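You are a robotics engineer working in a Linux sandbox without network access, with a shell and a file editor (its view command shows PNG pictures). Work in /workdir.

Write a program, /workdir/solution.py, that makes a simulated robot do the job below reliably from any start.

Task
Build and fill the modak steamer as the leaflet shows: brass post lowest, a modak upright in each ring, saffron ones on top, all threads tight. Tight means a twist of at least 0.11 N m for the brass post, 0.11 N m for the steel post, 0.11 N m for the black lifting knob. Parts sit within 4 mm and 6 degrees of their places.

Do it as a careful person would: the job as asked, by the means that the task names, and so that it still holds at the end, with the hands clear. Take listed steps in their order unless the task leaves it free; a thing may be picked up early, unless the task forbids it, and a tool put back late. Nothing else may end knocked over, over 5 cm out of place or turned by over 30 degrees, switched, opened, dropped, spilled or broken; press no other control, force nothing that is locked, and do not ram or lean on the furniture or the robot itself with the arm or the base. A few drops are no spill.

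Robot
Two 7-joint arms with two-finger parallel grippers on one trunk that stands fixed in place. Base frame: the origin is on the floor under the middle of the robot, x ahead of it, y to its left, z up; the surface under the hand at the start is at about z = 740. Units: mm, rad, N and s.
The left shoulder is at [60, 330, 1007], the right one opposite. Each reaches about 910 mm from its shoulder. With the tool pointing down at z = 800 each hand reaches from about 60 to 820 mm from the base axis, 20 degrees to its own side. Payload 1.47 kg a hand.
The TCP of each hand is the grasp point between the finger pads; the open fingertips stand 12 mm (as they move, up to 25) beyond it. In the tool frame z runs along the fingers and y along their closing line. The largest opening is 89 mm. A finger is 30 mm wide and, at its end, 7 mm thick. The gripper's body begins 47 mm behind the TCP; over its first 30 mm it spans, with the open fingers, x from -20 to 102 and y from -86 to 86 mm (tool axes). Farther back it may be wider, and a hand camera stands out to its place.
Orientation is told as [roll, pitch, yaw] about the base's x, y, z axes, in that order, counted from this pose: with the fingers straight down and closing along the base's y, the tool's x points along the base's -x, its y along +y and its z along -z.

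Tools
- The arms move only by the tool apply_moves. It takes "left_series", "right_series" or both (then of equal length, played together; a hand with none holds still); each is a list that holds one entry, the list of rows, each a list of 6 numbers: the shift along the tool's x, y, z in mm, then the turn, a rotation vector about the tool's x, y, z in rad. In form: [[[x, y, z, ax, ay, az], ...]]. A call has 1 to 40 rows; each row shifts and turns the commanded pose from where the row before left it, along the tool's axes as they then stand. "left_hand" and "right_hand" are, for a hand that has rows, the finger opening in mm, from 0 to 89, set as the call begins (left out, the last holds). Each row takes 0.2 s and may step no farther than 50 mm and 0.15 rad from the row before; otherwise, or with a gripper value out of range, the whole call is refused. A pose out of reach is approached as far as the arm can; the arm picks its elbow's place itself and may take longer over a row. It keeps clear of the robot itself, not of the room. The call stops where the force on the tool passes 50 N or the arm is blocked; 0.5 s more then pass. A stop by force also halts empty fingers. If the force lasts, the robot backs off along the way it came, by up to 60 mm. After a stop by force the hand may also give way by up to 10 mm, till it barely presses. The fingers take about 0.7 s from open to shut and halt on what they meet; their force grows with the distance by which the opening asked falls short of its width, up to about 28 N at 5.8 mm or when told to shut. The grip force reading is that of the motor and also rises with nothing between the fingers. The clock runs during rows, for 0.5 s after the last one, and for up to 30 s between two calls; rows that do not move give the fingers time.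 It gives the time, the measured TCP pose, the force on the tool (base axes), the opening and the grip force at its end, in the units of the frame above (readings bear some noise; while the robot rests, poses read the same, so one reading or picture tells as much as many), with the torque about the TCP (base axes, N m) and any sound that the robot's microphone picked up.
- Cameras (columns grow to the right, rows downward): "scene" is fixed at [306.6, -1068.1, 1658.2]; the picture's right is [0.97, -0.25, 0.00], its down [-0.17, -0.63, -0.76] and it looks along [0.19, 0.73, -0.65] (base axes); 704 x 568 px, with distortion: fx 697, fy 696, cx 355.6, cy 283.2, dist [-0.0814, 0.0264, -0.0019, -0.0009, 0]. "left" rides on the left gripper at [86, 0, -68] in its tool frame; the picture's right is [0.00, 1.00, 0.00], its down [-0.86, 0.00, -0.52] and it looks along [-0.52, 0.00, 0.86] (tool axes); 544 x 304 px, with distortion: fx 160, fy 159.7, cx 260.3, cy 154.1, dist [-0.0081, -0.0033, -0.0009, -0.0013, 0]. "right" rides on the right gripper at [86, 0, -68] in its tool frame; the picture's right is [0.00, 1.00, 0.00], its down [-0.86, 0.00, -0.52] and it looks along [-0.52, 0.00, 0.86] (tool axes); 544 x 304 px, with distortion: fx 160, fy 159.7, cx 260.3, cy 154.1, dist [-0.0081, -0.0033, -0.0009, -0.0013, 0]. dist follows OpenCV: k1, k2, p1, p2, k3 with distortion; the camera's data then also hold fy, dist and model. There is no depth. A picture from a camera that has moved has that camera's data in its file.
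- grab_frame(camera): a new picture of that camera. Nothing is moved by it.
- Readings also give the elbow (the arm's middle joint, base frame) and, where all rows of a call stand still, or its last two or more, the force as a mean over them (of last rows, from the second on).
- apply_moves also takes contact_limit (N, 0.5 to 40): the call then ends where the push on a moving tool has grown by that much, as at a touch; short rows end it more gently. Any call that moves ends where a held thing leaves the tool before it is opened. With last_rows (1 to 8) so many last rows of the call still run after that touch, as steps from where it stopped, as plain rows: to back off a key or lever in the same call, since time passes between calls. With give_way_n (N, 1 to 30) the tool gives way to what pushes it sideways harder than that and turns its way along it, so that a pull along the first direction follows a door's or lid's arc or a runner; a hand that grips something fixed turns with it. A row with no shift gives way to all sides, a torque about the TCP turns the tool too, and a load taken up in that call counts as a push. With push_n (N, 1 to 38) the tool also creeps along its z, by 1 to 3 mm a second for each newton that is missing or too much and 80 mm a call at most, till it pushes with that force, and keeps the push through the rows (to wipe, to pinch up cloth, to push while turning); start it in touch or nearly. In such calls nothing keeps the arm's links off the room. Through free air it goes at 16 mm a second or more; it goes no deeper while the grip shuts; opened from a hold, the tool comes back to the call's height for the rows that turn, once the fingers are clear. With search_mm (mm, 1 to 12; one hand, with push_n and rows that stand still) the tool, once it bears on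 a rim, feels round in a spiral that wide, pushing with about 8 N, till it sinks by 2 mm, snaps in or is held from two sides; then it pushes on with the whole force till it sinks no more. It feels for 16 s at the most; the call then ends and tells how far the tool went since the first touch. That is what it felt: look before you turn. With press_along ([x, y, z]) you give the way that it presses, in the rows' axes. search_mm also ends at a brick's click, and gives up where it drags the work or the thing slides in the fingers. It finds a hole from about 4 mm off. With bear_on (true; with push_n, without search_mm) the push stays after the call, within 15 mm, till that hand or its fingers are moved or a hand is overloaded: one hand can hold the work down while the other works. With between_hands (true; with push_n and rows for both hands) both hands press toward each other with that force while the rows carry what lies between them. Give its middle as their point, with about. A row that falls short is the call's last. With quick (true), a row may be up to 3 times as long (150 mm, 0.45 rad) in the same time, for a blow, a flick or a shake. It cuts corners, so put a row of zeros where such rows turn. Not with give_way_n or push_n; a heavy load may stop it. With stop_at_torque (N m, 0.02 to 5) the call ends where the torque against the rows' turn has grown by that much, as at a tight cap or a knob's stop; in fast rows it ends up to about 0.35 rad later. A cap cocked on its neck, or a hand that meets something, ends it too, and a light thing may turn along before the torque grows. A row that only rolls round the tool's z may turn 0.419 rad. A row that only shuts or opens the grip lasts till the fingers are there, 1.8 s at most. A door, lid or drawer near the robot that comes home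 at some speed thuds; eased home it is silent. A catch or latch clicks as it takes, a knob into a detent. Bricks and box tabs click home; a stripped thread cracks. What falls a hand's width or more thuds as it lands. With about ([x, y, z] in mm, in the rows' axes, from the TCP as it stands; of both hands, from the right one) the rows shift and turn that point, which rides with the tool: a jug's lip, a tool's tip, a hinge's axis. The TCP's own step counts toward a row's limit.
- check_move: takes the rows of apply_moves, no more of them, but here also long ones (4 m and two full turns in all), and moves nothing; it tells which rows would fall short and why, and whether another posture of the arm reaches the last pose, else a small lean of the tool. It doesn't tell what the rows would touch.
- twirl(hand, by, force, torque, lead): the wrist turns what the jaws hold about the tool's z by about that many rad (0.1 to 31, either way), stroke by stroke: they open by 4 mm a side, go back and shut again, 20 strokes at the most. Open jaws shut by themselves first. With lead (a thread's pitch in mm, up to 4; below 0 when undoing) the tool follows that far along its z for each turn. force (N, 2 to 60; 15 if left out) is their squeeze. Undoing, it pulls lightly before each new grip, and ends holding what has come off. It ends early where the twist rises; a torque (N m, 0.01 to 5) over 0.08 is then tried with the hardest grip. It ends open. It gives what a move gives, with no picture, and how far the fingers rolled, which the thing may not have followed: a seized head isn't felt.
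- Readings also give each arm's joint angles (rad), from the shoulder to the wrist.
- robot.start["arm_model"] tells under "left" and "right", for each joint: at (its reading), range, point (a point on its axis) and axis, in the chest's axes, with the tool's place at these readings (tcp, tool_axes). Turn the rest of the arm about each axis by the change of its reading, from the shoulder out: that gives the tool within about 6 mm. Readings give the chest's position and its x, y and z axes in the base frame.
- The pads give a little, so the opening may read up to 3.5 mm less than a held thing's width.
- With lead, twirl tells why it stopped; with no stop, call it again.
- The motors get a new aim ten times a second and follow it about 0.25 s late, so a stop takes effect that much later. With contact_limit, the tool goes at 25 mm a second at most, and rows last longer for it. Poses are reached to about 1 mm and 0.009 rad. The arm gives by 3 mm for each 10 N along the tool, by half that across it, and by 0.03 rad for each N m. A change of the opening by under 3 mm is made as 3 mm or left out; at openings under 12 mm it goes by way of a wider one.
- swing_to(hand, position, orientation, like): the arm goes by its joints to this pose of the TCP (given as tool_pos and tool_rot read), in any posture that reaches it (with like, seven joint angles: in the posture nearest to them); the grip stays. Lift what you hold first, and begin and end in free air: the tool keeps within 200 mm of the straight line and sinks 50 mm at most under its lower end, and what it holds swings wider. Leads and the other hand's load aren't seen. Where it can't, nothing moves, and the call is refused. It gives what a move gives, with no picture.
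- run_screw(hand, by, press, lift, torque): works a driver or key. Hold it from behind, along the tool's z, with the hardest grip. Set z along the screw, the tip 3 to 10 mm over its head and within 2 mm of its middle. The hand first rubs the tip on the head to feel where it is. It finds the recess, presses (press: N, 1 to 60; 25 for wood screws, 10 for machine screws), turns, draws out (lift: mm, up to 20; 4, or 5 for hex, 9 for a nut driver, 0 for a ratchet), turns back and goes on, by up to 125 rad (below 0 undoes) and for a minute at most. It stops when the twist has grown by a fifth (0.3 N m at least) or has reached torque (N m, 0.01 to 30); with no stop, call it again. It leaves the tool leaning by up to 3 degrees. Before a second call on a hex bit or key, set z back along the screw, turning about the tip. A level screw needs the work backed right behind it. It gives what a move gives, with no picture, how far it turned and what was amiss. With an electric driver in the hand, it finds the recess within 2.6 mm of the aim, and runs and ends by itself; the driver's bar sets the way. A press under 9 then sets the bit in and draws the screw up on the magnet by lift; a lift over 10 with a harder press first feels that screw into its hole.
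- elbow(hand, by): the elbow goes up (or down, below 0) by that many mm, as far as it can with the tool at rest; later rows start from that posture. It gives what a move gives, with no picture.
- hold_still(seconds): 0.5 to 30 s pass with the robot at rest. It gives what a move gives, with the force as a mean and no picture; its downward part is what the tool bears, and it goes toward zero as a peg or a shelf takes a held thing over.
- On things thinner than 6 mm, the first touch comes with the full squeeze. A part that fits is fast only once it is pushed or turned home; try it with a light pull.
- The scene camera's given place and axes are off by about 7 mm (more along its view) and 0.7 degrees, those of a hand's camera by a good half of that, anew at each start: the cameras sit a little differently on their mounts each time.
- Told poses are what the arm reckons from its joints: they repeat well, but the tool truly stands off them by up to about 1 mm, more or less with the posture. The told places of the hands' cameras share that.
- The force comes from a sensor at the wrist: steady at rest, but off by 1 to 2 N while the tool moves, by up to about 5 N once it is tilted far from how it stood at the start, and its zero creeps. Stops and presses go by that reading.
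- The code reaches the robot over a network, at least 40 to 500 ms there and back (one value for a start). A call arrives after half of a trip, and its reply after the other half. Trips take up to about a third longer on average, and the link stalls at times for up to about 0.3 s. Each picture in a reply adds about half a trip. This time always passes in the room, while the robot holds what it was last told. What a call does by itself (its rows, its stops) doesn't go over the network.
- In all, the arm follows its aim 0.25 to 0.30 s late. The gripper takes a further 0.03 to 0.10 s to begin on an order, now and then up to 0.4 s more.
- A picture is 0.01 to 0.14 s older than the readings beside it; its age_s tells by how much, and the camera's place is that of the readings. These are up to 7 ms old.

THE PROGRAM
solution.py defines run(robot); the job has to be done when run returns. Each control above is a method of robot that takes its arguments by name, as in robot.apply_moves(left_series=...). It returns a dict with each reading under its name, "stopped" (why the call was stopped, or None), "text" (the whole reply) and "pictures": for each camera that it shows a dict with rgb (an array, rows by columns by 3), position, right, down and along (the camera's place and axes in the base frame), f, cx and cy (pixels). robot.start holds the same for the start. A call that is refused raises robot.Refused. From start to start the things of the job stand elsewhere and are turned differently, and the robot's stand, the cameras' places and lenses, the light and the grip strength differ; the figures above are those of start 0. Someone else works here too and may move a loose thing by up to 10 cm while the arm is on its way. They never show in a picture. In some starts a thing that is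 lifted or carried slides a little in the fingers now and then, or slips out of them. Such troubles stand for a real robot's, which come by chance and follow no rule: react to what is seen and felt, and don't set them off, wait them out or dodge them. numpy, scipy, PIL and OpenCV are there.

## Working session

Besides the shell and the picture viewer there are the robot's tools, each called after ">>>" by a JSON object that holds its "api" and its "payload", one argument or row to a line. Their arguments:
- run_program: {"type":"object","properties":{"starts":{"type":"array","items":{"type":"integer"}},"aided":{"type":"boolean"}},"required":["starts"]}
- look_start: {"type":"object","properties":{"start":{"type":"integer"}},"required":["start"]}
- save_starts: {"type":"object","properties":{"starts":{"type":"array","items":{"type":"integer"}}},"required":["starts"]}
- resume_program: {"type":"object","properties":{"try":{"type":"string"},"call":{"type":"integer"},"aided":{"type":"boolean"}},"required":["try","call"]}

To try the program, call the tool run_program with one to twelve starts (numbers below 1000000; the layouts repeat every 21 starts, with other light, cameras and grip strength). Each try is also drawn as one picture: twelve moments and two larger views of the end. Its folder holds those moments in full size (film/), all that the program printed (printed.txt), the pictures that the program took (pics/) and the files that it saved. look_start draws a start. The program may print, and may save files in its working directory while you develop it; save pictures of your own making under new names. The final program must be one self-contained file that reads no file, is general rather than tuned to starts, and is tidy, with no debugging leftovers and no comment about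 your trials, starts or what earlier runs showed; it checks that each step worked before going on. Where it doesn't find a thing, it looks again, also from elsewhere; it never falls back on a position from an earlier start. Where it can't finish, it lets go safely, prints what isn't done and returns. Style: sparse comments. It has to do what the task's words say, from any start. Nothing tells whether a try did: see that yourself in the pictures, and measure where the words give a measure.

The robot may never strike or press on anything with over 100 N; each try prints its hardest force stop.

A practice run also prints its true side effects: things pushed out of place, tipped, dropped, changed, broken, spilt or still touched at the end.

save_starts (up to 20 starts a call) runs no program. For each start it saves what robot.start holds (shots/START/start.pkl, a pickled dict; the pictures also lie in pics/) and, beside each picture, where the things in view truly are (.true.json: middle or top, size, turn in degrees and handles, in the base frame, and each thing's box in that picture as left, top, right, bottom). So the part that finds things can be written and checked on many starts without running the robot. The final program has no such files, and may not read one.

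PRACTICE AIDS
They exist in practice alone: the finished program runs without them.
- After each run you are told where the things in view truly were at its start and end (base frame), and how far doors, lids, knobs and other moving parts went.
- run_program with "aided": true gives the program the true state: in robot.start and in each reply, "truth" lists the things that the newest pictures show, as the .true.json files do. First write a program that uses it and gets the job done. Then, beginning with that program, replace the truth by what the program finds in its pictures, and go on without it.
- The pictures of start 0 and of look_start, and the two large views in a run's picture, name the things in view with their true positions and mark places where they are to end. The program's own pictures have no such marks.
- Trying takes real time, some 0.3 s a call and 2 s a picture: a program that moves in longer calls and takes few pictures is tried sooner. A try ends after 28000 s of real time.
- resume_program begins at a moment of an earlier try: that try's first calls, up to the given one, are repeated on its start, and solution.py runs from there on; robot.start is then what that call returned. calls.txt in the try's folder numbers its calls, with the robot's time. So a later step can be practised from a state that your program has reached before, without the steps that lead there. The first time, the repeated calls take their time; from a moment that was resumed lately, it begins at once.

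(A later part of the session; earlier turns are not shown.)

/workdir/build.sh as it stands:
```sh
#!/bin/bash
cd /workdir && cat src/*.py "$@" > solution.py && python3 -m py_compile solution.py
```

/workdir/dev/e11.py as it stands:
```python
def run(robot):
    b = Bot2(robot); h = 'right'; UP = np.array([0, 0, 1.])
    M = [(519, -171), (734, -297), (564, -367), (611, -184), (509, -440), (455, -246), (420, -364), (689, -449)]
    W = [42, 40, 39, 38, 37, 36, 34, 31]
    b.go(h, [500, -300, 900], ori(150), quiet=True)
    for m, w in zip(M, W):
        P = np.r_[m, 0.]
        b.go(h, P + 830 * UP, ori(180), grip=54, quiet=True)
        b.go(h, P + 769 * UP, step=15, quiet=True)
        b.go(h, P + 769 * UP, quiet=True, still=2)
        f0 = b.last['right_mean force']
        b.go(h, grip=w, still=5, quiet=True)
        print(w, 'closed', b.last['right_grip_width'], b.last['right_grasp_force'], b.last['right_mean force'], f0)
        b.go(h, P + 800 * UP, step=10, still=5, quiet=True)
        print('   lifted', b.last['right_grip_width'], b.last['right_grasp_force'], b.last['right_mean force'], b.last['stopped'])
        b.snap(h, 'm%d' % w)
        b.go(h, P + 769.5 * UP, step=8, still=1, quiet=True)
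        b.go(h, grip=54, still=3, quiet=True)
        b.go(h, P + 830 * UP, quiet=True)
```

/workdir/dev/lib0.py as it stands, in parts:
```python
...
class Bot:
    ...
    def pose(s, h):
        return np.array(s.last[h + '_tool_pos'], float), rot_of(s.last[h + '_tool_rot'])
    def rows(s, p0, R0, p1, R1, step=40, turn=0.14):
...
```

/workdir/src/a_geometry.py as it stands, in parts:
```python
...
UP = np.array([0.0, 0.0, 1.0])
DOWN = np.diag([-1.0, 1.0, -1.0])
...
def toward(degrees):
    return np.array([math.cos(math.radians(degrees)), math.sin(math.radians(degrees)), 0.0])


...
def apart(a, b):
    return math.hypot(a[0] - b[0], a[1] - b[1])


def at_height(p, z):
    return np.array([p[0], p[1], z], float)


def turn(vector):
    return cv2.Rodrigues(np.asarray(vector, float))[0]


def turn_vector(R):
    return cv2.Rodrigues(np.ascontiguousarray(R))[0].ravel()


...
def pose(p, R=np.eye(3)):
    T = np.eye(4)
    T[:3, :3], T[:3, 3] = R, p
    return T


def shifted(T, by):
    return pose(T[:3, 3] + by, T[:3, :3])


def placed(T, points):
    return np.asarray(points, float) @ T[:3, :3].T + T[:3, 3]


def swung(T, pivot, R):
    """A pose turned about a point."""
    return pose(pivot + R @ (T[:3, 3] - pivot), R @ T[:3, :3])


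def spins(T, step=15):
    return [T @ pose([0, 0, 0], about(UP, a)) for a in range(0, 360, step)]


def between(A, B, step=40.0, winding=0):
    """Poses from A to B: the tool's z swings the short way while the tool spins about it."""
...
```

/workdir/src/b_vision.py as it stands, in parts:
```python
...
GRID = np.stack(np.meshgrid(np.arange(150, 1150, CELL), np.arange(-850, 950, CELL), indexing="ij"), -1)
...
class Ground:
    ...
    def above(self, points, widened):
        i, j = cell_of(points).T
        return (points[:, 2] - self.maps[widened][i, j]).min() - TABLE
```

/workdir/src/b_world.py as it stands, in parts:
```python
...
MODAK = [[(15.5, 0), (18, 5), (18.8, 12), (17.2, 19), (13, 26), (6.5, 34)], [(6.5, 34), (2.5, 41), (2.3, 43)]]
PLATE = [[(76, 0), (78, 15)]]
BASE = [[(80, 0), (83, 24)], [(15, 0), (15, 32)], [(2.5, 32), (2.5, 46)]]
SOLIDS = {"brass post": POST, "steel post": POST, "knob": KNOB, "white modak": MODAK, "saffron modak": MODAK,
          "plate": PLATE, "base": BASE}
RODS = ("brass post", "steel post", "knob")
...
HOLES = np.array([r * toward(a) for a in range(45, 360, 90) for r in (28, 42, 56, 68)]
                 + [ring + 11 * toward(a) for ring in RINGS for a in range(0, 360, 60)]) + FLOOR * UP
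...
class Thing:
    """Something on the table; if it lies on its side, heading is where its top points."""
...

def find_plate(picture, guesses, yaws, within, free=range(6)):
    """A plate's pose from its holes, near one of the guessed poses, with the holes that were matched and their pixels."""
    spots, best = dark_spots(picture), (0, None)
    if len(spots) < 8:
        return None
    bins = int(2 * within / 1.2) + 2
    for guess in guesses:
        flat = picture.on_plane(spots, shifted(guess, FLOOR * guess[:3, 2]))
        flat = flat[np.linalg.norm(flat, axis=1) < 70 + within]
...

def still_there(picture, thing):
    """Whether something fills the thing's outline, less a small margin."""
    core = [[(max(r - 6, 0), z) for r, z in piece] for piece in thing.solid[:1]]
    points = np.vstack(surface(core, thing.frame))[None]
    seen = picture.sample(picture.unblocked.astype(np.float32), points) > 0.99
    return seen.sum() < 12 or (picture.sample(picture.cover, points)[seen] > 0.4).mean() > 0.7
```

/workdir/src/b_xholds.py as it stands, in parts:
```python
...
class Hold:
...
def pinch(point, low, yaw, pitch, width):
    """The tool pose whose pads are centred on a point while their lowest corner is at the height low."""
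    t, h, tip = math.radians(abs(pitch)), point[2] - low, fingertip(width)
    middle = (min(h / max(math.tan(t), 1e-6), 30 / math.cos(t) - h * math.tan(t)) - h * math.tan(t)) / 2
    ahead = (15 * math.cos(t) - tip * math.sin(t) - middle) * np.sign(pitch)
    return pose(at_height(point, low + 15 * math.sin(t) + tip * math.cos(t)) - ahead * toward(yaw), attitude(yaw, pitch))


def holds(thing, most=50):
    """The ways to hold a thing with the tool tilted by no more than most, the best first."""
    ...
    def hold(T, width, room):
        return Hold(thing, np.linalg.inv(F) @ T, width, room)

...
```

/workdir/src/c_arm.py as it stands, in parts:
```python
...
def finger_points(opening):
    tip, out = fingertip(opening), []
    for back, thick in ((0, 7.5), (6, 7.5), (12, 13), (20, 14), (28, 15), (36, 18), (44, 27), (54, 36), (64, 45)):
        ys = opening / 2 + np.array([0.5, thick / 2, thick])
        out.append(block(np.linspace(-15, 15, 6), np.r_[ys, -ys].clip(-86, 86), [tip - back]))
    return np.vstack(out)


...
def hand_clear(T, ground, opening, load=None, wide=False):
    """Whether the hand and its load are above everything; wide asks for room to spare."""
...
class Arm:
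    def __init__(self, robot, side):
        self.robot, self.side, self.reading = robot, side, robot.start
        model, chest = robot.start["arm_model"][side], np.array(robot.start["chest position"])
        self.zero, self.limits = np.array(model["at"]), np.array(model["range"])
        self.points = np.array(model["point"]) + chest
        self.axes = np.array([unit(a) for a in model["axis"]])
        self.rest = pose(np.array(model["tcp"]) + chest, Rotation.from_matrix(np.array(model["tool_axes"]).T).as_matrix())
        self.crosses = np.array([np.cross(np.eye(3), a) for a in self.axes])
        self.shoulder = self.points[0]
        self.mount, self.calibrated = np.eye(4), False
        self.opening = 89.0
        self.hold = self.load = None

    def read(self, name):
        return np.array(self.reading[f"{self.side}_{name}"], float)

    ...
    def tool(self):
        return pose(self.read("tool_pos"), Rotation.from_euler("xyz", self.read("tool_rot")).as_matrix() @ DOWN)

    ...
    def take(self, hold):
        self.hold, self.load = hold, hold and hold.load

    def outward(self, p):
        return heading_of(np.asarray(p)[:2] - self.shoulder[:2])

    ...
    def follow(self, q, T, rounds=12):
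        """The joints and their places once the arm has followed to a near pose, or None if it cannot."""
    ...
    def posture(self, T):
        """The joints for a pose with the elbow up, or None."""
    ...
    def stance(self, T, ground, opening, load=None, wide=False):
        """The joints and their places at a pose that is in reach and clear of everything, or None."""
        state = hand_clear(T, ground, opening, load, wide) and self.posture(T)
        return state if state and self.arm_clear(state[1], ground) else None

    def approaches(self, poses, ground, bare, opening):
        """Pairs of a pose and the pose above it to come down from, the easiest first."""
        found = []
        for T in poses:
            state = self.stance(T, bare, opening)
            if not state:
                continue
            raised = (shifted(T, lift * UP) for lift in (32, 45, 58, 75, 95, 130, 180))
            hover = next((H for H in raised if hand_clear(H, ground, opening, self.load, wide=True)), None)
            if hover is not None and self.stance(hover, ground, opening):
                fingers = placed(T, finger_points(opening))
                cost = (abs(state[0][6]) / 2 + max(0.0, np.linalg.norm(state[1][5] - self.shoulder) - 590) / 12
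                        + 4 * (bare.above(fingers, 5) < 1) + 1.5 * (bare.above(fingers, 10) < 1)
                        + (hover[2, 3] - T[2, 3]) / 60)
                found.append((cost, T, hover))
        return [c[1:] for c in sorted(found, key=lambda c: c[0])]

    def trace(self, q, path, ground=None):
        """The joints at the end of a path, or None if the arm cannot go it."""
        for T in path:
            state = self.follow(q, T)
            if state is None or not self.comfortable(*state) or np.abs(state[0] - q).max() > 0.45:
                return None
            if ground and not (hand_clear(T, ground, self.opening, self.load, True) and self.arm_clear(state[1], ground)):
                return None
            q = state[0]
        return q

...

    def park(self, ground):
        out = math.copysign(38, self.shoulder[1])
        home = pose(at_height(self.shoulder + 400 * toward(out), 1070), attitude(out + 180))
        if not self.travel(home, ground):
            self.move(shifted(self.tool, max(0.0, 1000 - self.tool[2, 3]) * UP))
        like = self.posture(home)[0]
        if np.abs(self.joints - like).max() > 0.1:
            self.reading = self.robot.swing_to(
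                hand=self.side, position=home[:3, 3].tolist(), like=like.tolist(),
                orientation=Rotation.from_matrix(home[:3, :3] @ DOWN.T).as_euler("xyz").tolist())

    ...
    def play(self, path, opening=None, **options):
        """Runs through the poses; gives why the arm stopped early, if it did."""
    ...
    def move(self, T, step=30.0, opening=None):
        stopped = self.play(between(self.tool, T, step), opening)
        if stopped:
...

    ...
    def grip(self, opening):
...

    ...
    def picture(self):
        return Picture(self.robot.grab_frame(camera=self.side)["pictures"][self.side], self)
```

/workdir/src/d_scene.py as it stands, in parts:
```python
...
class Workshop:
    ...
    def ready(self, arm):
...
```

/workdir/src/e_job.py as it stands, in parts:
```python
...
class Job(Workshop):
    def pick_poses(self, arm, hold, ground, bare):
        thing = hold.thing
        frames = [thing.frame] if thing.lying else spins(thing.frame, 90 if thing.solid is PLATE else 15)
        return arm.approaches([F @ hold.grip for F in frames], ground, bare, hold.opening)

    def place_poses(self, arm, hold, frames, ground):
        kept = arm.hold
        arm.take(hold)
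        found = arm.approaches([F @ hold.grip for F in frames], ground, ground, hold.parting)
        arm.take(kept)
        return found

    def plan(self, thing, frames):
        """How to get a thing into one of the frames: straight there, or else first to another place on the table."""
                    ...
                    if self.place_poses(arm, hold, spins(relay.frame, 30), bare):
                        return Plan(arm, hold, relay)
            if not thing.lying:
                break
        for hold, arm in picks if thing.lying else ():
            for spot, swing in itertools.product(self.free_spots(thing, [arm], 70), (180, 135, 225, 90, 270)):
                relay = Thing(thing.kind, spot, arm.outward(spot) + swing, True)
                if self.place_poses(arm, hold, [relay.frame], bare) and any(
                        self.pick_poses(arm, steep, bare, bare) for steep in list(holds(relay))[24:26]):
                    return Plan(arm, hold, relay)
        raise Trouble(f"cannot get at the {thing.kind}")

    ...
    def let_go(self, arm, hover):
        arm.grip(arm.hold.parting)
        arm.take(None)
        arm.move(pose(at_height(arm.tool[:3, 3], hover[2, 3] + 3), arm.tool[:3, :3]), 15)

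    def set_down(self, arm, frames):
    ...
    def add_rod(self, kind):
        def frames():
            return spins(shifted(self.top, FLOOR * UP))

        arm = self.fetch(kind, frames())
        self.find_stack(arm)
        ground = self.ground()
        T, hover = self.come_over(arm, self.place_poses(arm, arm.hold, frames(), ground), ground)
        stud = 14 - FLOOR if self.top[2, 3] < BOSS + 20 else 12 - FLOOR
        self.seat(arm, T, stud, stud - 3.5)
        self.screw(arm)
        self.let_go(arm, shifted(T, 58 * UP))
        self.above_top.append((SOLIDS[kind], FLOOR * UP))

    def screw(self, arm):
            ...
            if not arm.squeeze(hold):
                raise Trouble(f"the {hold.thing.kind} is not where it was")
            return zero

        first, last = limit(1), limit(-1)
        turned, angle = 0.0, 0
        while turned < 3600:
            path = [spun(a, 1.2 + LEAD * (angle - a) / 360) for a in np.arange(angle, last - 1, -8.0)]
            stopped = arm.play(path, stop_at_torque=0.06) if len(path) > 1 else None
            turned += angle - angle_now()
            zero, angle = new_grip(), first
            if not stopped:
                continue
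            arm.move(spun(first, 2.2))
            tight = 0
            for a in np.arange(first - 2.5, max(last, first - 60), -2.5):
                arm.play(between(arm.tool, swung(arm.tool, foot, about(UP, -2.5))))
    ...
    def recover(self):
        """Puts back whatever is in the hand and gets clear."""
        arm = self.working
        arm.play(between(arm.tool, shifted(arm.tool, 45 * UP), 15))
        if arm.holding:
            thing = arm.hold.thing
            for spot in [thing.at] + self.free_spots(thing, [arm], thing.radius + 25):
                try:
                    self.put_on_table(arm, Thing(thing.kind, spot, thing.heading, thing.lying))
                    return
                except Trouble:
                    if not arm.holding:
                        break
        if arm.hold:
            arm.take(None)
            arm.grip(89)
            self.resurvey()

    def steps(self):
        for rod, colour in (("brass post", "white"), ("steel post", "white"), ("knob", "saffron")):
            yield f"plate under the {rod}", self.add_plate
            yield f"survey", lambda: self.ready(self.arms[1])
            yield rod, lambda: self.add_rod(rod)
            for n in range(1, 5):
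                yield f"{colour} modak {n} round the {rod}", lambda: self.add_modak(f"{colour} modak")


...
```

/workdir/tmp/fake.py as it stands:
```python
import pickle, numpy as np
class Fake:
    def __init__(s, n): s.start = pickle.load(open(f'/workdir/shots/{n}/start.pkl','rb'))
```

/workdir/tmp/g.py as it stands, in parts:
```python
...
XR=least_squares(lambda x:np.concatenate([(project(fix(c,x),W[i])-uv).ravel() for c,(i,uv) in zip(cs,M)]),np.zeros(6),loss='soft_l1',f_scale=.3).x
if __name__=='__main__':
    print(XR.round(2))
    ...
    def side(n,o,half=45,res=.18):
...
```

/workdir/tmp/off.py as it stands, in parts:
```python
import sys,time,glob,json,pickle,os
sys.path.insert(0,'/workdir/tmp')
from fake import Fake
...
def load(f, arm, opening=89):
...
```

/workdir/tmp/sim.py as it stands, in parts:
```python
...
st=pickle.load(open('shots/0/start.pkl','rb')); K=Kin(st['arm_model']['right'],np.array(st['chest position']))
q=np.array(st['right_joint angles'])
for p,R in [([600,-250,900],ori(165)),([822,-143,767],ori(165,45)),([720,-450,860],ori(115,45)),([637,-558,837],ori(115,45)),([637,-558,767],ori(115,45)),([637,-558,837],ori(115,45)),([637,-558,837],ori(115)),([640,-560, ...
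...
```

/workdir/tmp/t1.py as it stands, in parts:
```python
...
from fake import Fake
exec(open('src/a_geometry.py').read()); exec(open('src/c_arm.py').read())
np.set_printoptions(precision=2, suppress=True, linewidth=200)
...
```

```bash
cd /workdir && cat > tmp/mock.py <<'E'
import sys; sys.path.insert(0,'/workdir/tmp')
from off import *
import copy
class Mock:
    class Refused(Exception): pass
    def __init__(s,n):
        s.start=Fake(n).start; s.state={k:v for k,v in s.start.items() if k not in('pictures','arm_model')}; s.state['stopped']=None
        s.kin={h:Arm(s,h) for h in('left','right')}; s.calls=0; s.pics=0; s.rows=0
    def put(s,h,T,q):
        s.state[h+'_tool_pos']=T[:3,3].copy(); s.state[h+'_tool_rot']=Rotation.from_matrix(T[:3,:3]@DOWN.T).as_euler('xyz'); s.state[h+'_joint angles']=q
    def apply_moves(s,**k):
        h='left' if 'left_series' in k else 'right'; a=s.kin[h]; a.reading=s.state; T=a.tool; q=a.joints; s.calls+=1
        rows=k[h+'_series'][0]; assert 1<=len(rows)<=40
        for r in rows:
            assert np.linalg.norm(r[:3])<=50 and np.linalg.norm(r[3:])<=0.15,r
            T=T@pose(r[:3],turn(r[3:])); st=a.follow(q,T,30); s.rows+=1
            if st is None: print('   !! out of reach',h,T[:3,3])
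            else:
                q=st[0]
                if np.linalg.norm(st[1][5]-a.shoulder)>648: print('   !! stretch',h,T[:3,3])
        s.put(h,T,q); s.state['stopped']='torque' if 'stop_at_torque' in k else None
        if h+'_hand' in k: s.state[h+'_grip_width']=k[h+'_hand']; s.state[h+'_torque']=[0,0,-.2 if k[h+'_hand']<1 else 0]
        return dict(s.state)
    def swing_to(s,hand,position,orientation,like):
        s.put(hand,pose(position,Rotation.from_euler('xyz',orientation).as_matrix()@DOWN),np.array(like)); return dict(s.state)
def layout(n,seed):
    rng=np.random.default_rng(seed); allt={}
    for f in glob.glob(f'/workdir/shots/{n}/pics/*.true.json'):
        t=json.load(open(f)); t=t if isinstance(t,list) else t.get('things',t)
        for x in t: allt[(x['name'],tuple(x['centre']))]=x
    th=[Thing(nm.replace('steamer ',''),np.array(c[:2]),float(x['yaw'])) for (nm,c),x in allt.items()]
    need=[(k,c-sum(t.kind==k for t in th)) for k,c in(('white modak',8),('saffron modak',4),('plate',3))]
    for k in [k for k,c in need for _ in range(c)]+list(RODS):
        while True:
            t=Thing(k,np.array([rng.uniform(400,840),rng.uniform(-450,150) if k!='plate' else rng.uniform(100,600)]),rng.uniform(-180,180),k in RODS)
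            if all(apart(t.at,o.at)>t.radius+o.radius+12 for o in th) and min(apart(t.at,(60,y)) for y in(330,-330))<835: th.append(t); break
    return th
def trial(n,seed,verbose=False):
    r=Mock(n); j=Job(r); j.things=layout(n,seed); log=[]
    j.scenery=(GRID[...,0]<270)|(GRID[...,1]<-600)|(GRID[...,1]>800)|(GRID[...,0]>1040)|((GRID[...,0]>890)&(np.abs(GRID[...,1]+100)<210))
    for a in j.arms: a.calibrated=True
    def pic(a): r.pics+=1; return True
    Arm.picture=pic; Job.note=lambda s,p:None; Job.measure=lambda s,p,t:t; Job.plate_in_hand=lambda *a:None; Job.resurvey=lambda s:None
    if hasattr(Job,'check_modak'): Job.check_modak=lambda s,*a:None
    if hasattr(Job,'check_height'): Job.check_height=lambda s,*a:None
    globals()['still_there']=lambda *a:True; globals()['find_plate']=lambda p,g,*a,**k:(g[0],HOLES,None)
    def sq(a,h):
        a.grip(h.width if h.soft else 0); return True
    Arm.squeeze=sq; Arm.holding=property(lambda a:a.hold is not None)
    pk=Job.pick
    def pick(arm,hold):
        pk(j,arm,hold); log.append('%s%s%d'%(arm.side[0].upper(),hold.thing.kind[:2] if hold.thing.solid is not MODAK else '',round(math.degrees(math.acos(min(1,-arm.tool[2,2]))))))
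    j.pick=pick; t0=time.time()
    j.ready(j.arms[0])
    for name,step in j.steps():
        for k in range(3):
            try: step(); log.append('|'); break
            except Trouble as e: log.append(f'<{name}: {e}>'); j.recover()
        else: log.append('FAILED'); break
    print(n,seed,' '.join(log).replace(' | ','|'),'calls',r.calls,'pics',r.pics,'rows',r.rows,'%.0fs'%(time.time()-t0),flush=True)
if __name__=='__main__':
    seed=int(sys.argv[1])
    for n in sys.argv[2:]: trial(int(n),seed+int(n))
E
export OMP_NUM_THREADS=1 OPENBLAS_NUM_THREADS=1; timeout 500 python3 tmp/mock.py 0 0 2>&1 | tail -20
```

```text
    for n in sys.argv[2:]: trial(int(n),seed+int(n))
                           ~~~~~^^^^^^^^^^^^^^^^^^^^
  File "/workdir/tmp/mock.py", line 57, in trial
    try: step(); log.append('|'); break
         ~~~~^^
  File "/workdir/src/e_job.py", line 209, in add_plate
    arm = self.fetch("plate", frames())
  File "/workdir/src/e_job.py", line 156, in fetch
    self.pick(arm, plan.hold)
    ~~~~~~~~~^^^^^^^^^^^^^^^^
  File "/workdir/tmp/mock.py", line 52, in pick
    pk(j,arm,hold); log.append('%s%s%d'%(arm.side[0].upper(),hold.thing.kind[:2] if hold.thing.solid is not MODAK else '',round(math.degrees(math.acos(min(1,-arm.tool[2,2]))))))
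    ~~^^^^^^^^^^^^
  File "/workdir/src/e_job.py", line 73, in pick
    if not still_there(arm.picture(), thing):
           ~~~~~~~~~~~^^^^^^^^^^^^^^^^^^^^^^
  File "/workdir/src/b_world.py", line 216, in still_there
    seen = picture.sample(picture.unblocked.astype(np.float32), points) > 0.99
           ^^^^^^^^^^^^^^
AttributeError: 'bool' object has no attribute 'sample'
```

```bash
cd /workdir && sed -i 's/^from off import \*/exec(open("\/workdir\/tmp\/off.py").read())/' tmp/mock.py && export OMP_NUM_THREADS=1 OPENBLAS_NUM_THREADS=1; (timeout 550 python3 tmp/mock.py 0 0 1 9 > tmp/m1.txt 2>&1 & timeout 550 python3 tmp/mock.py 0 8 17 15 > tmp/m2.txt 2>&1; wait); tail -20 tmp/m1.txt tmp/m2.txt 2>/dev/null || cat tmp/m1.txt tmp/m2.txt
```

```text
0 0 Lpl0|| Lbr42 Lbr0|R8|R0|R0|R0|Lpl0|| Rst8 Rst0 Rst0 Rst0 Rst0 Rst0 Rst0 Rst0 Rst0 <steel post: could not get a good hold of the steel post> Rst0 Rst0 Rst0 Rst0 Rst0 Rst0 Rst0 Rst0 Rst0 <steel post: could not get a good hold of the steel post> Rst0 Rst0 Rst0 Rst0 Rst0 Rst0 Rst0 Rst0 Rst0 <steel post: could not get a good hold of the steel post> FAILED calls 489 pics 114 rows 2989 67s
   !! stretch right [684.33  26.12 998.6 ]
   !! out of reach right [ 684.33   26.12 1013.6 ]
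   !! out of reach right [ 684.33   26.12 1028.6 ]
   !! out of reach right [ 684.33   26.12 1043.6 ]
1 1 Lpl0|| Lbr15 Lbr0|R29|L0|R15|R8|Lpl0|| Lst15 Lst0|R29|R29|R22|<white modak 4 round the steel post: found no white modak in reach> <white modak 4 round the steel post: found no white modak in reach> <white modak 4 round the steel post: found no white modak in reach> FAILED calls 223 pics 52 rows 1879 13s
9 9 Lpl0|| Rbr8 Rbr15 Lbr0|L0|L0|L0|L0|Lpl0|| Rst15 Lst0|L22|L0|L8|R22|Lpl0|| Rkn8 Lkn0|L8|L0|L0|L22 | calls 360 pics 85 rows 3088 15s
8 8 Lpl0|| Rbr15 Rbr0|L0|L0|L0|L0|Lpl0|| Lst15 Lst0|R15|R8|R0|R15|Lpl7|| Rkn29 Rkn0 Lkn0|L8|L8|L0|R0 | calls 359 pics 85 rows 2925 14s
   !! stretch left [679.29  32.73 984.43]
   !! out of reach left [679.29  32.73 997.67]
   !! out of reach left [ 679.29   32.73 1010.91]
   !! out of reach left [ 679.29   32.73 1024.15]
17 17 Lpl0|| Rbr0 Rbr15 Lbr0|L8|L0|R0|R0|Lpl0|| Rst15 Lst0|L8|L15|R0|R22|Lpl0|| Rkn0 Rkn0 Lkn8|R22|L0|R8|R8 | calls 375 pics 88 rows 3112 17s
15 15 Lpl0|| Lbr0 Lbr15 Lbr0|L0|L8|L0|L0|Lpl0|| Lst15 Lst0|L0|L15|R0|R8|Lpl0|| Lkn29 Lkn0|L0|L15|L8|L0 | calls 361 pics 86 rows 3080 14s
```

```bash
cd /workdir && python3 - <<'E'
def sub(path, old, new):
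    s=open(path).read(); assert s.count(old)==1,(path,old,s.count(old)); open(path,'w').write(s.replace(old,new))
f='src/c_arm.py'
s=open(f).read()
a=s.index('    def approaches(self'); b=s.index('    def trace(self')
s=s[:a]+'''    def approaches(self, hold, frames, ground, bare, loaded):
        """For a thing in any of these frames: the tool's pose and the one above it to come down from, the easiest first."""
        found, load, opening = [], hold.load, hold.parting if loaded else hold.opening
        for F in frames:
            T = F @ hold.grip
            state = T[2, 2] < -0.64 and self.stance(T, bare, opening)
            if not state:
                continue
            fingers = placed(T, finger_points(opening))
            least = max(26.0, placed(T, load)[:, 2].max() - fingers[:, 2].min() + 11)
            raised = (shifted(T, (least + more) * UP) for more in (0, 12, 25, 45, 80, 130))
            hover = next((H for H in raised if hand_clear(H, ground, opening, load if loaded else None, True)), None)
            if hover is not None and self.stance(hover, ground, opening):
                cost = (abs(state[0][6]) / 2 + max(0.0, np.linalg.norm(state[1][5] - self.shoulder) - 590) / 12
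                        + 4 * (bare.above(fingers, 5) < 1) + 1.5 * (bare.above(fingers, 10) < 1)
                        + (hover[2, 3] - T[2, 3]) / 60)
                found.append((cost, T, hover))
        return [c[1:] for c in sorted(found, key=lambda c: c[0])]

'''+s[b:]
open(f,'w').write(s)
f='src/e_job.py'
sub(f,'arm.approaches([F @ hold.grip for F in frames], ground, bare, hold.opening)','arm.approaches(hold, frames, ground, bare, False)')
sub(f,'''        kept = arm.hold
        arm.take(hold)
        found = arm.approaches([F @ hold.grip for F in frames], ground, ground, hold.parting)
        arm.take(kept)
        return found
''','''        return arm.approaches(hold, frames, ground, ground, True)
''')
sub(f,'self.let_go(arm, shifted(T, 58 * UP))','''arm.grip(arm.hold.parting)
        arm.play([swung(arm.tool, self.top[:3, 3], turn(f * turn_vector(T[:3, :3] @ arm.tool[:3, :3].T)[2] * UP))
                  for f in np.linspace(0, 1, 15)])
        self.let_go(arm, hover)''')
s=open('tmp/mock.py').read()
s=s.replace("hold.thing.kind[:2] if hold.thing.solid is not MODAK else ''","(hold.thing.kind[:2] if hold.thing.solid is not MODAK else '')+('_' if hold.thing.lying else '')+('e' if hold.width>60 else '')")
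open('tmp/mock.py','w').write(s)
E
export OMP_NUM_THREADS=1 OPENBLAS_NUM_THREADS=1; (timeout 550 python3 tmp/mock.py 0 0 1 9 2 3 4 5 6 7 10 11 > tmp/m1.txt 2>&1 & timeout 550 python3 tmp/mock.py 0 8 17 15 12 13 14 16 18 19 20 > tmp/m2.txt 2>&1; wait); cat tmp/m1.txt tmp/m2.txt | cut -c1-330
```

```text
0 0 Lpl0|| Lbr_42 Lbr0|R8|R0|R0|R0|Lpl0|| Rst_e8 Rst_0 Rst_0 Rst_0 Rst_0 Rst_0 Rst_0 Rst_0 Rst_0 <steel post: could not get a good hold of the steel post> Rst_0 Rst_0 Rst_0 Rst_0 Rst_0 Rst_0 Rst_0 Rst_0 Rst_0 <steel post: could not get a good hold of the steel post> Rst_0 Rst_0 Rst_0 Rst_0 Rst_0 Rst_0 Rst_0 Rst_0 Rst_0 <steel po
   !! stretch right [684.33  26.12 998.6 ]
   !! out of reach right [ 684.33   26.12 1013.6 ]
   !! out of reach right [ 684.33   26.12 1028.6 ]
   !! out of reach right [ 684.33   26.12 1043.6 ]
1 1 Lpl0|| Lbr_42 Lbr0|R29|L0|R15|R8|Lpl0|| Rst_0 Rst_48 Lst0|R29|R29|R22|<white modak 4 round the steel post: found no white modak in reach> <white modak 4 round the steel post: found no white modak in reach> <white modak 4 round the steel post: found no white modak in reach> FAILED calls 239 pics 54 rows 1951 14s
9 9 Lpl0|| Rbr_8 Rbr_42 Lbr0|L0|L0|L0|L0|Lpl0|| Lst_42 Lst0|L22|L0|L8|R22|Lpl0|| Rkn_0 Rkn_36 Lkn0|L8|L0|L0|L22 | calls 379 pics 89 rows 3247 17s
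2 2 Lpl0|| Rbr_42 Lbr0|L0|L0|L0|R0|Lpl0|| Rst_0 Rst_42 Lst0|L8|R29|R8|R15|Lpl0|| Rkn_36 Lkn0|L0|L15|L8|R8 | calls 367 pics 85 rows 3110 14s
3 3 Lpl0|| Rbr_42 Rbr0|R8|R0|R0|R0|Lpl0|| Rst_22 Rst_42 Rst0|R8|R8|R0|R8|Lpl9|| Rkn_0 Rkn_36 Lkn0|L0|L15|R15|R0 | calls 379 pics 88 rows 3120 15s
4 4 Lpl0|| Rbr_42 Lbr0|L0|L0|L0|R0|Lpl0|| Rst_e15 Rst_42 Lst0|L8|R15|R8|R15|Lpl0|| Lkn_36 Lkn0|L8|L0|L0|R0 | calls 366 pics 86 rows 3053 14s
5 5 Lpl0|| Rbr_e36 Rbr_42 Rbr0|R0|R0|R0|R0|Lpl0|| Rst_0 Rst_0 Rst_0 Rst_0 Rst_0 Rst_0 Rst_0 Rst_0 Rst_0 <steel post: could not get a good hold of the steel post> Rst_0 Rst_0 Rst_0 Rst_0 Rst_0 Rst_0 Rst_0 Rst_0 Rst_0 <steel post: could not get a good hold of the steel post> Rst_0 Rst_0 Rst_0 Rst_0 Rst_0 Rst_0 Rst_0 Rst_0 Rst_0 <s
6 6 Lpl0|| Lbr_42 Lbr0|L0|L0|R0|R0|Lpl0|| Rst_42 Rst0|R0|R0|R8|R22|Lpl0|| Rkn_e0 Rkn_36 Rkn0|R8|L0|R0|R0 | calls 369 pics 87 rows 3090 12s
7 7 Lpl0|| Rbr_42 Rbr0|L0|L0|R0|R0|Lpl0|| Rst_42 Rst_42 Rst0|R8|R15|L22|R29|Lpl0|| Lkn_36 Lkn0|L0|L0|L0|L0 | calls 375 pics 88 rows 3376 15s
10 10 Lpl0|| Rbr_42 Lbr0|L0|L15|L0|L0|Lpl0|| Lst_42 Lst0|L0|R29|R15|R22|Lpl0|| Rkn_0 Rkn_36 Lkn0|L0|L0|L0|R8 | calls 368 pics 85 rows 3098 12s
11 11 Lpl0|| Lbr_42 Lbr0|L0|L0|L0|L0|Lpl0|| Rst_8 Rst_42 Lst0|L0|L0|R0|L15|Lpl0|| Rkn_36 Lkn0|R22|L15|L8|R22 | calls 371 pics 86 rows 3187 14s
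8 8 Lpl0|| Rbr_42 Rbr0|L0|L0|L0|L0|Lpl0|| Lst_42 Lst0|R15|R15|R0|R15|Lpl7|| Rkn_29 Rkn_36 Lkn0|L8|L8|L0|R0 | calls 367 pics 85 rows 3096 14s
17 17 Lpl0|| Rbr_0 Rbr_42 Lbr0|L8|L0|R0|R0|Lpl0|| Lst_42 Lst0|L8|L15|R0|R22|Lpl0|| Rkn_e0 Rkn_36 Lkn8|R22|L0|R8|R8 | calls 385 pics 89 rows 3289 18s
15 15 Lpl0|| Lbr_0 Lbr_42 Lbr0|L0|L8|L0|L0|Lpl0|| Lst_42 Lst0|L0|L15|L8|R8|Lpl0|| Lkn_29 Lkn_36 Lkn0|L0|L15|L8|L0 | calls 380 pics 89 rows 3307 18s
12 12 Lpl0|| Lbr_22 Lbr_42 Lbr0|L0|L0|L0|L0|Lpl0|| Rst_e8 Rst_42 Rst0|R8|R0|R0|R8|Lpl0|| Rkn_36 Rkn0|R8|R8|R0|R0 | calls 378 pics 88 rows 3211 17s
13 13 Lpl0|| Rbr_0 Lbr_42 Lbr0|L0|L0|L0|L0|Lpl0|| Rst_0 Rst_48 Lst0|L0|L0|R0|R8|Lpl0|| Rkn_e15 Rkn_36 Lkn0|L0|L0|R8|R42 R0 | calls 408 pics 94 rows 3379 19s
14 14 Lpl0|| Rbr_15 Rbr_0 Rbr_0 Rbr_0 Rbr_0 Rbr_0 Rbr_0 Rbr_0 Rbr_0 <brass post: could not get a good hold of the brass post> Rbr_0 Rbr_0 Rbr_0 Rbr_0 Rbr_0 Rbr_0 Rbr_0 Rbr_0 Rbr_0 <brass post: could not get a good hold of the brass post> Rbr_0 Rbr_0 Rbr_0 Rbr_0 Rbr_0 Rbr_0 Rbr_0 Rbr_0 Rbr_0 <brass post: could not get a good hold
16 16 Lpl0|| Lbr_42 Lbr0|L0|L0|R0|R0|Lpl0|| Lst_42 Lst0|L0|R0|L8|R22|Lpl0|| Rkn_0 Rkn_36 Rkn0|L0|L0|L0|R0 | calls 372 pics 87 rows 3229 14s
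18 18 Lpl0|| Lbr_42 Lbr0|L0|R0|R0|R0|Lpl0|| Rst_e8 Rst_42 Rst0|R15|R0|R15|R29|Lpl0|| Rkn_36 Rkn0|L0 <saffron modak 1 round the knob: found no clear way> L0 <saffron modak 1 round the knob: found no clear way> L0 <saffron modak 1 round the knob: found no clear way> FAILED calls 350 pics 81 rows 2905 18s
19 19 Lpl0|| Lbr_15 Lbr_42 Lbr0|L0|R0|R0|R0|Lpl0|| Lst_0 Lst_42 Lst0|R8|R0|R0|R15|Lpl0|| Rkn_e0 Rkn_36 Rkn0|L0|R8|R0|R0 | calls 396 pics 91 rows 3373 15s
20 20 Lpl0|| Rbr_0 Rbr_42 Rbr0|R0|R0|R0|R0|Lpl0|| Rst_0 Rst_0 Rst_0 Rst_0 Rst_0 Rst_0 Rst_0 Rst_0 Rst_0 <steel post: could not get a good hold of the steel post> Rst_0 Rst_0 Rst_0 Rst_0 Rst_0 Rst_0 Rst_0 Rst_0 Rst_0 <steel post: could not get a good hold of the steel post> Rst_0 Rst_0 Rst_0 Rst_0 Rst_0 Rst_0 Rst_0 Rst_0 Rst_0 <s
```

```bash
cd /workdir && cat > tmp/t6.py <<'E'
exec(open('/workdir/tmp/mock.py').read().split("if __name__")[0])
r=Mock(1); a=Arm(r,'right')
print(a.limits)
for pitch in (22,29,36,42,48,55,62,70,-29,-42):
  for lift in (0,50):
    ok=[]
    for d in range(400,930,5):
        P=at_height(a.shoulder+d*toward(20),752)
        T=shifted(pinch(P,744.8,200 if pitch>0 else 20,pitch,38),lift*UP)
        s=a.posture(T)
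        if s: ok.append((d,s[0][5],np.linalg.norm(s[1][5]-a.shoulder),s[0][3]))
    print(pitch,lift,np.array(ok[0]) if ok else None,np.array(ok[-1]) if ok else None)
for n in range(21):
    th=[t for t in layout(n,0) if t.solid is MODAK]
    print(n,sorted([int(min(apart(t.at,(60,y)) for y in(330,-330))) for t in th])[-3:],end='; ')
E
python3 tmp/t6.py
```

```text
[[-3.05  3.05]
 [-2.02  2.06]
 [-3.05  3.05]
 [-0.05  3.16]
 [-3.05  3.05]
 [-1.66  3.11]
 [-3.05  3.05]]
22 0 [680.     0.31 515.55   1.71] [805.     0.76 639.79   0.74]
22 50 [630.     0.3  464.74   1.95] [810.     0.88 644.03   0.65]
29 0 [760.     0.3  573.29   1.38] [830.     0.63 642.94   0.67]
29 50 [730.     0.3  540.78   1.58] [830.     0.68 640.21   0.73]
36 0 [800.     0.21 594.3    1.23] [850.     0.48 643.43   0.66]
36 50 [805.     0.29 594.5    1.23] [855.     0.57 644.44   0.63]
42 0 [810.     0.05 591.39   1.25] [860.     0.3  640.09   0.73]
42 50 [820.     0.15 594.87   1.22] [870.     0.42 644.06   0.64]
48 0 [845.     0.01 616.06   1.04] [870.     0.17 641.03   0.71]
48 50 [830.     0.   593.43   1.24] [880.     0.27 643.05   0.67]
55 0 None None
55 50 [880.     0.03 634.65   0.82] [890.     0.11 644.08   0.64]
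62 0 None None
62 50 None None
70 0 None None
70 50 None None
-29 0 None None
-29 50 None None
-42 0 None None
-42 50 None None
0 [729, 748, 752]; 1 [750, 786, 857]; 2 [718, 747, 779]; 3 [699, 703, 724]; 4 [696, 723, 777]; 5 [709, 714, 760]; 6 [682, 724, 788]; 7 [771, 807, 812]; 8 [681, 689, 768]; 9 [727, 752, 786]; 10 [725, 775, 804]; 11 [665, 774, 805]; 12 [650, 700, 753]; 13 [728, 755, 789]; 14 [701, 765, 826]; 15 [645, 699, 724]; 16 [714, 755, 788]; 17 [707, 725, 789]; 18 [759, 764, 812]; 19 [711, 738, 773]; 20 [647, 689, 769]; 
```

```bash
cd /workdir && python3 - <<'E'
def sub(path, old, new):
    s=open(path).read(); assert s.count(old)==1,(path,old,s.count(old)); open(path,'w').write(s.replace(old,new))
f='src/e_job.py'
sub(f,'''        frames = [thing.frame] if thing.lying else spins(thing.frame, 90 if thing.solid is PLATE else 15)
''','''        facing = Thing(thing.kind, thing.at, arm.outward(thing.at) + hold.thing.heading - thing.heading)
        frames = [thing.frame] if thing.lying else spins(thing.frame, 90) if thing.solid is PLATE else spins(facing.frame)
''')
sub(f,'arm.outward(thing.at) + hold.thing.heading - thing.heading','arm.outward(thing.at)')
sub(f,'''for steep in list(holds(relay))[24:26]):''','''for steep in holds(relay) if steep.grip[2, 2] < -0.65):''')
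sub(f,'''        arm.play(between(arm.tool, shifted(arm.tool, 45 * UP), 15))
''','''        arm.rise(45)
''')
sub('src/a_geometry.py','def spins(T, step=15)','def spins(T, step=10)')
f='src/c_arm.py'
sub(f,'''            self.move(shifted(self.tool, max(0.0, 1000 - self.tool[2, 3]) * UP))
''','''            self.rise(1000 - self.tool[2, 3])
''')
sub(f,'''    def park(self''','''    def rise(self, by):
        """Goes straight up, as far as the reach allows."""
        path = [shifted(self.tool, z * UP) for z in np.arange(10, by + 1, 10)]
        while self.trace(self.joints, path) is None:
            path.pop()
        self.play(path)

    def park(self''')
E
export OMP_NUM_THREADS=1 OPENBLAS_NUM_THREADS=1; (timeout 550 python3 tmp/mock.py 0 0 1 5 > tmp/m1.txt 2>&1 & timeout 550 python3 tmp/mock.py 0 14 18 20 > tmp/m2.txt 2>&1; wait); cat tmp/m1.txt tmp/m2.txt | cut -c1-330
```

```text
0 0 Lpl0|| Lbr_42 Lbr0|R8|R0|R0|R0|Lpl0|| Rst_e8 Rst_42 Rst0|R0|R0|R8|R8|Lpl0|| Rkn_0 Rkn_36 Rkn0|R0|R0|R0|R0 | calls 378 pics 88 rows 3082 15s
1 1 Lpl0|| Lbr_42 Lbr0|R29|L0|R15|R8|Lpl0|| Rst_0 Rst_48 Lst0|R29|R0 L0|R22|R48 L0|Lpl0|| Lkn_42 Lkn8|L15|L0|L8|L8 | calls 399 pics 92 rows 3344 20s
5 5 Lpl0|| Rbr_e36 Rbr_42 Rbr0|R0|R0|R0|R0|Lpl0|| Rst_0 Rst_42 Rst0|R0|R0|R15|R0|Lpl0|| Rkn_36 Rkn0|R0|R8|R0|R0 | calls 375 pics 88 rows 3127 15s
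14 14 Lpl0|| Rbr_15 Rbr_42 Lbr0|L0|L0|L0|L0|Lpl0|| Lst_48 Lst0|L15|L15|R8|R29|Lpl0|| Rkn_36 Lkn0|L0|L0|R8|R8 | calls 368 pics 86 rows 3181 14s
18 18 Lpl0|| Lbr_42 Lbr0|L0|R0|R0|R0|Lpl0|| Rst_e8 Rst_42 Rst0|R15|R0|R15|R29|Lpl0|| Rkn_36 Rkn0|L0 <saffron modak 1 round the knob: found no clear way> L0 <saffron modak 1 round the knob: found no clear way> L0 <saffron modak 1 round the knob: found no clear way> FAILED calls 350 pics 81 rows 2913 26s
20 20 Lpl0|| Rbr_0 Rbr_42 Rbr0|R0|R0|R0|R0|Lpl0|| Rst_0 Rst_42 Rst0|L48 R0|R0|R0|R0|Lpl0|| Rkn_22 Rkn_36 Rkn0|R0|R0|R0|R0 | calls 404 pics 94 rows 3348 18s
```

```bash
cd /workdir && cat > dev/log.py <<'E'


def _instrument():
    import pickle, functools, traceback, re, time
    global run, fit_outline, find_plate
    np.set_printoptions(precision=2, suppress=True, linewidth=220)
    out = open('log.txt', 'w'); st = dict(n=0, pics=0, depth=0, ctx=[], shots=[], t=0)
    def say(*a): print(' ' * st['depth'], *a, file=out, flush=True, sep=' ')
    globals()['say'] = say; globals()['ST'] = st
    def short(x):
        if isinstance(x, Thing): return '%s@%.1f,%.1f h%.0f%s' % (x.kind, x.at[0], x.at[1], x.heading, ' lying' * int(x.lying))
        if isinstance(x, Arm): return x.side
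        if isinstance(x, Hold): return 'hold(%s w%.0f)' % (short(x.thing), x.width)
        if isinstance(x, Plan): return 'plan(%s tilt %.0f w%.0f -> %s)' % (x.arm.side, math.degrees(math.acos(min(1, -(x.hold.thing.frame @ x.hold.grip)[2, 2]))), x.hold.width, short(x.relay))
        if isinstance(x, np.ndarray) and x.shape == (4, 4): return 'T%s%s' % (x[:3, 3], Rotation.from_matrix(x[:3, :3] @ (DOWN if x[2, 2] < 0 else np.eye(3))).as_euler('xyz', degrees=True).round(1))
        if isinstance(x, (str, int, float, bool, type(None), np.floating, np.bool_)): return str(x)
        if isinstance(x, tuple): return '(' + ' '.join(map(short, x)) + ')'
        return '.'
    globals()['short'] = short
    class Proxy:
        def __init__(s, r): s.r = r; s.start = r.start; s.Refused = r.Refused
        def __getattr__(s, name):
            def call(**k):
                st['n'] += 1
                r = getattr(s.r, name)(**k)
                h = k.get('hand') or k.get('camera') or ('left' if 'left_series' in k else 'right')
                if name == 'grab_frame': st['pics'] += 1; say('#%d pic %d' % (st['n'], st['pics'])); return r
                o = {a: (round(b, 2) if isinstance(b, float) else b) for a, b in k.items() if 'series' not in a and a not in ('like', 'position', 'orientation')}
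                extra = [l for l in r['text'].split('\n') if 'sound' in l or 'heard' in l]
                say('#%d' % st['n'], name[:5], h[0], len(k.get(h + '_series', [[]])[0]), o or '', r[h + '_tool_pos'], 'F', r[h + '_force'], 'Tz', r[h + '_torque'][2], 'w', r[h + '_grip_width'], r[h + '_grasp_force'], 't%.0f' % r['t'], ('STOP ' + r['stopped'][:110]) if r['stopped'] else '', *extra)
                st['t'] = r['t']
                return r
            return call
    def wrap(cls, name):
        f = getattr(cls, name)
        @functools.wraps(f)
        def g(self, *a, **k):
            say('>', name, *map(short, a)); st['depth'] += 1; st['ctx'].append(name)
            try: r = f(self, *a, **k)
            except Trouble as e: say('!!', e); raise
            finally: st['depth'] -= 1; st['ctx'].pop()
            if r is not None: say('<', name, short(r))
            if name == 'find_stack': say('  top', short(self.top))
            if name == 'plate_in_hand': say('  in hand', short(a[1].tool @ np.linalg.inv(a[0].hold.grip)))
            return r
        setattr(cls, name, g)
    for n in 'survey calibrate inspect find_stack plan pick centre let_go set_down put_on_table fetch seat plate_in_hand add_plate add_rod screw add_modak recover check_modak check_height tighten'.split():
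        if hasattr(Job, n): wrap(Job, n)
    wrap(Arm, 'park')
    fo, fp, pic = fit_outline, find_plate, Arm.picture
    def fit_outline(p, t):
        r = fo(p, t); say('fit', short(r[0]), '%.3f' % r[1]); return r
    def find_plate(*a, **k):
        r = fp(*a, **k); say('holes', r and (len(r[1]), short(r[0]))); return r
    def picture(self):
        p = pic(self); j = st.get('job')
        st['shots'].append(dict(call=st['n'], ctx=list(st['ctx']), side=self.side, tool=p.tool, opening=p.opening, load=p.load, mount=self.mount, top=j and j.top, above=j and list(j.above_top), things=j and [(t.kind, t.at, t.heading, t.lying) for t in j.things]))
        return p
    Arm.picture = picture
    init = Job.__init__
    def init2(self, robot): init(self, robot); st['job'] = self
    Job.__init__ = init2
    real = run
    def run(robot):
        try: real(Proxy(robot))
        except Exception: traceback.print_exc(file=out); print(traceback.format_exc()[-700:])
        finally:
            pickle.dump(st['shots'], open('shots.pkl', 'wb')); out.close()
            print('calls', st['n'], 'pics', st['pics'], 't', st['t'])


_instrument()
E
python3 - <<'E'
def sub(path, old, new):
    s=open(path).read(); assert s.count(old)==1,(path,old,s.count(old)); open(path,'w').write(s.replace(old,new))
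sub('/workdir/src/e_job.py','''            yield f"survey", lambda: self.ready(self.arms[1])
''','''            if not self.arms[1].calibrated:
                yield "look over the right side", lambda: self.ready(self.arms[1])
''')
E
./build.sh dev/log.py
```

```text
(no output)
```

>>> {"api": "run_program", "payload": {
  "starts": [0]
}}

```text
start 0: the program ran to its end; ended at 374 s after 268 calls; force stops 0; side effects: none; picture: runs/021_start0/film.png
truly, at the start (base frame, mm): steamer base middle [620.0, -50.0, 763.0], turned -90.0 degrees; steamer plate middle [507.0, 173.0, 747.0], turned -123.0 degrees; white modak middle [519.0, -171.0, 761.0], turned -167.0 degrees; white modak middle [734.0, -297.0, 761.0], turned -178.0 degrees; white modak middle [564.0, -367.0, 761.0], turned 107.0 degrees; white modak middle [611.0, -184.0, 761.0], turned 165.0 degrees; steamer plate middle [696.0, 435.0, 747.0], turned -34.0 degrees; white modak middle [745.0, -29.0, 761.0], turned 79.0 degrees; white modak middle [509.0, -440.0, 761.0], turned -174.0 degrees; white modak middle [812.0, -293.0, 761.0], turned -104.0 degrees; white modak middle [781.0, -218.0, 761.0], turned 0.0 degrees; steamer plate middle [760.0, 190.0, 747.0], turned -65.0 degrees; saffron modak middle [455.0, -246.0, 761.0], turned 47.0 degrees; saffron modak middle [420.0, -364.0, 761.0], turned -63.0 degrees; saffron modak middle [689.0, -449.0, 761.0], turned -5.0 degrees; saffron modak middle [449.0, -12.0, 761.0], turned -53.0 degrees
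truly, at the end (base frame, mm): steamer base middle [620.0, -50.0, 763.0], turned -90.0 degrees; steamer plate middle [620.0, -49.0, 779.0], turned -90.0 degrees; white modak middle [519.0, -171.0, 761.0], turned -167.0 degrees; white modak middle [734.0, -297.0, 761.0], turned -178.0 degrees; white modak middle [564.0, -367.0, 761.0], turned 107.0 degrees; white modak middle [611.0, -184.0, 761.0], turned 165.0 degrees; steamer plate middle [696.0, 435.0, 747.0], turned -34.0 degrees; white modak middle [745.0, -29.0, 761.0], turned 79.0 degrees; white modak middle [509.0, -440.0, 761.0], turned -174.0 degrees; white modak middle [812.0, -293.0, 761.0], turned -104.0 degrees; white modak middle [781.0, -218.0, 761.0], turned 0.0 degrees; steamer plate middle [760.0, 190.0, 747.0], turned -65.0 degrees; saffron modak middle [455.0, -246.0, 761.0], turned 47.0 degrees; saffron modak middle [420.0, -364.0, 761.0], turned -63.0 degrees; saffron modak middle [689.0, -449.0, 761.0], turned -5.0 degrees; saffron modak middle [449.0, -12.0, 761.0], turned -53.0 degrees
brass post: found no brass post in reach
brass post: found no brass post in reach
brass post: found no brass post in reach
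brass post: found no brass post in reach
not done: brass post
calls 268 pics 109 t 373.5
```

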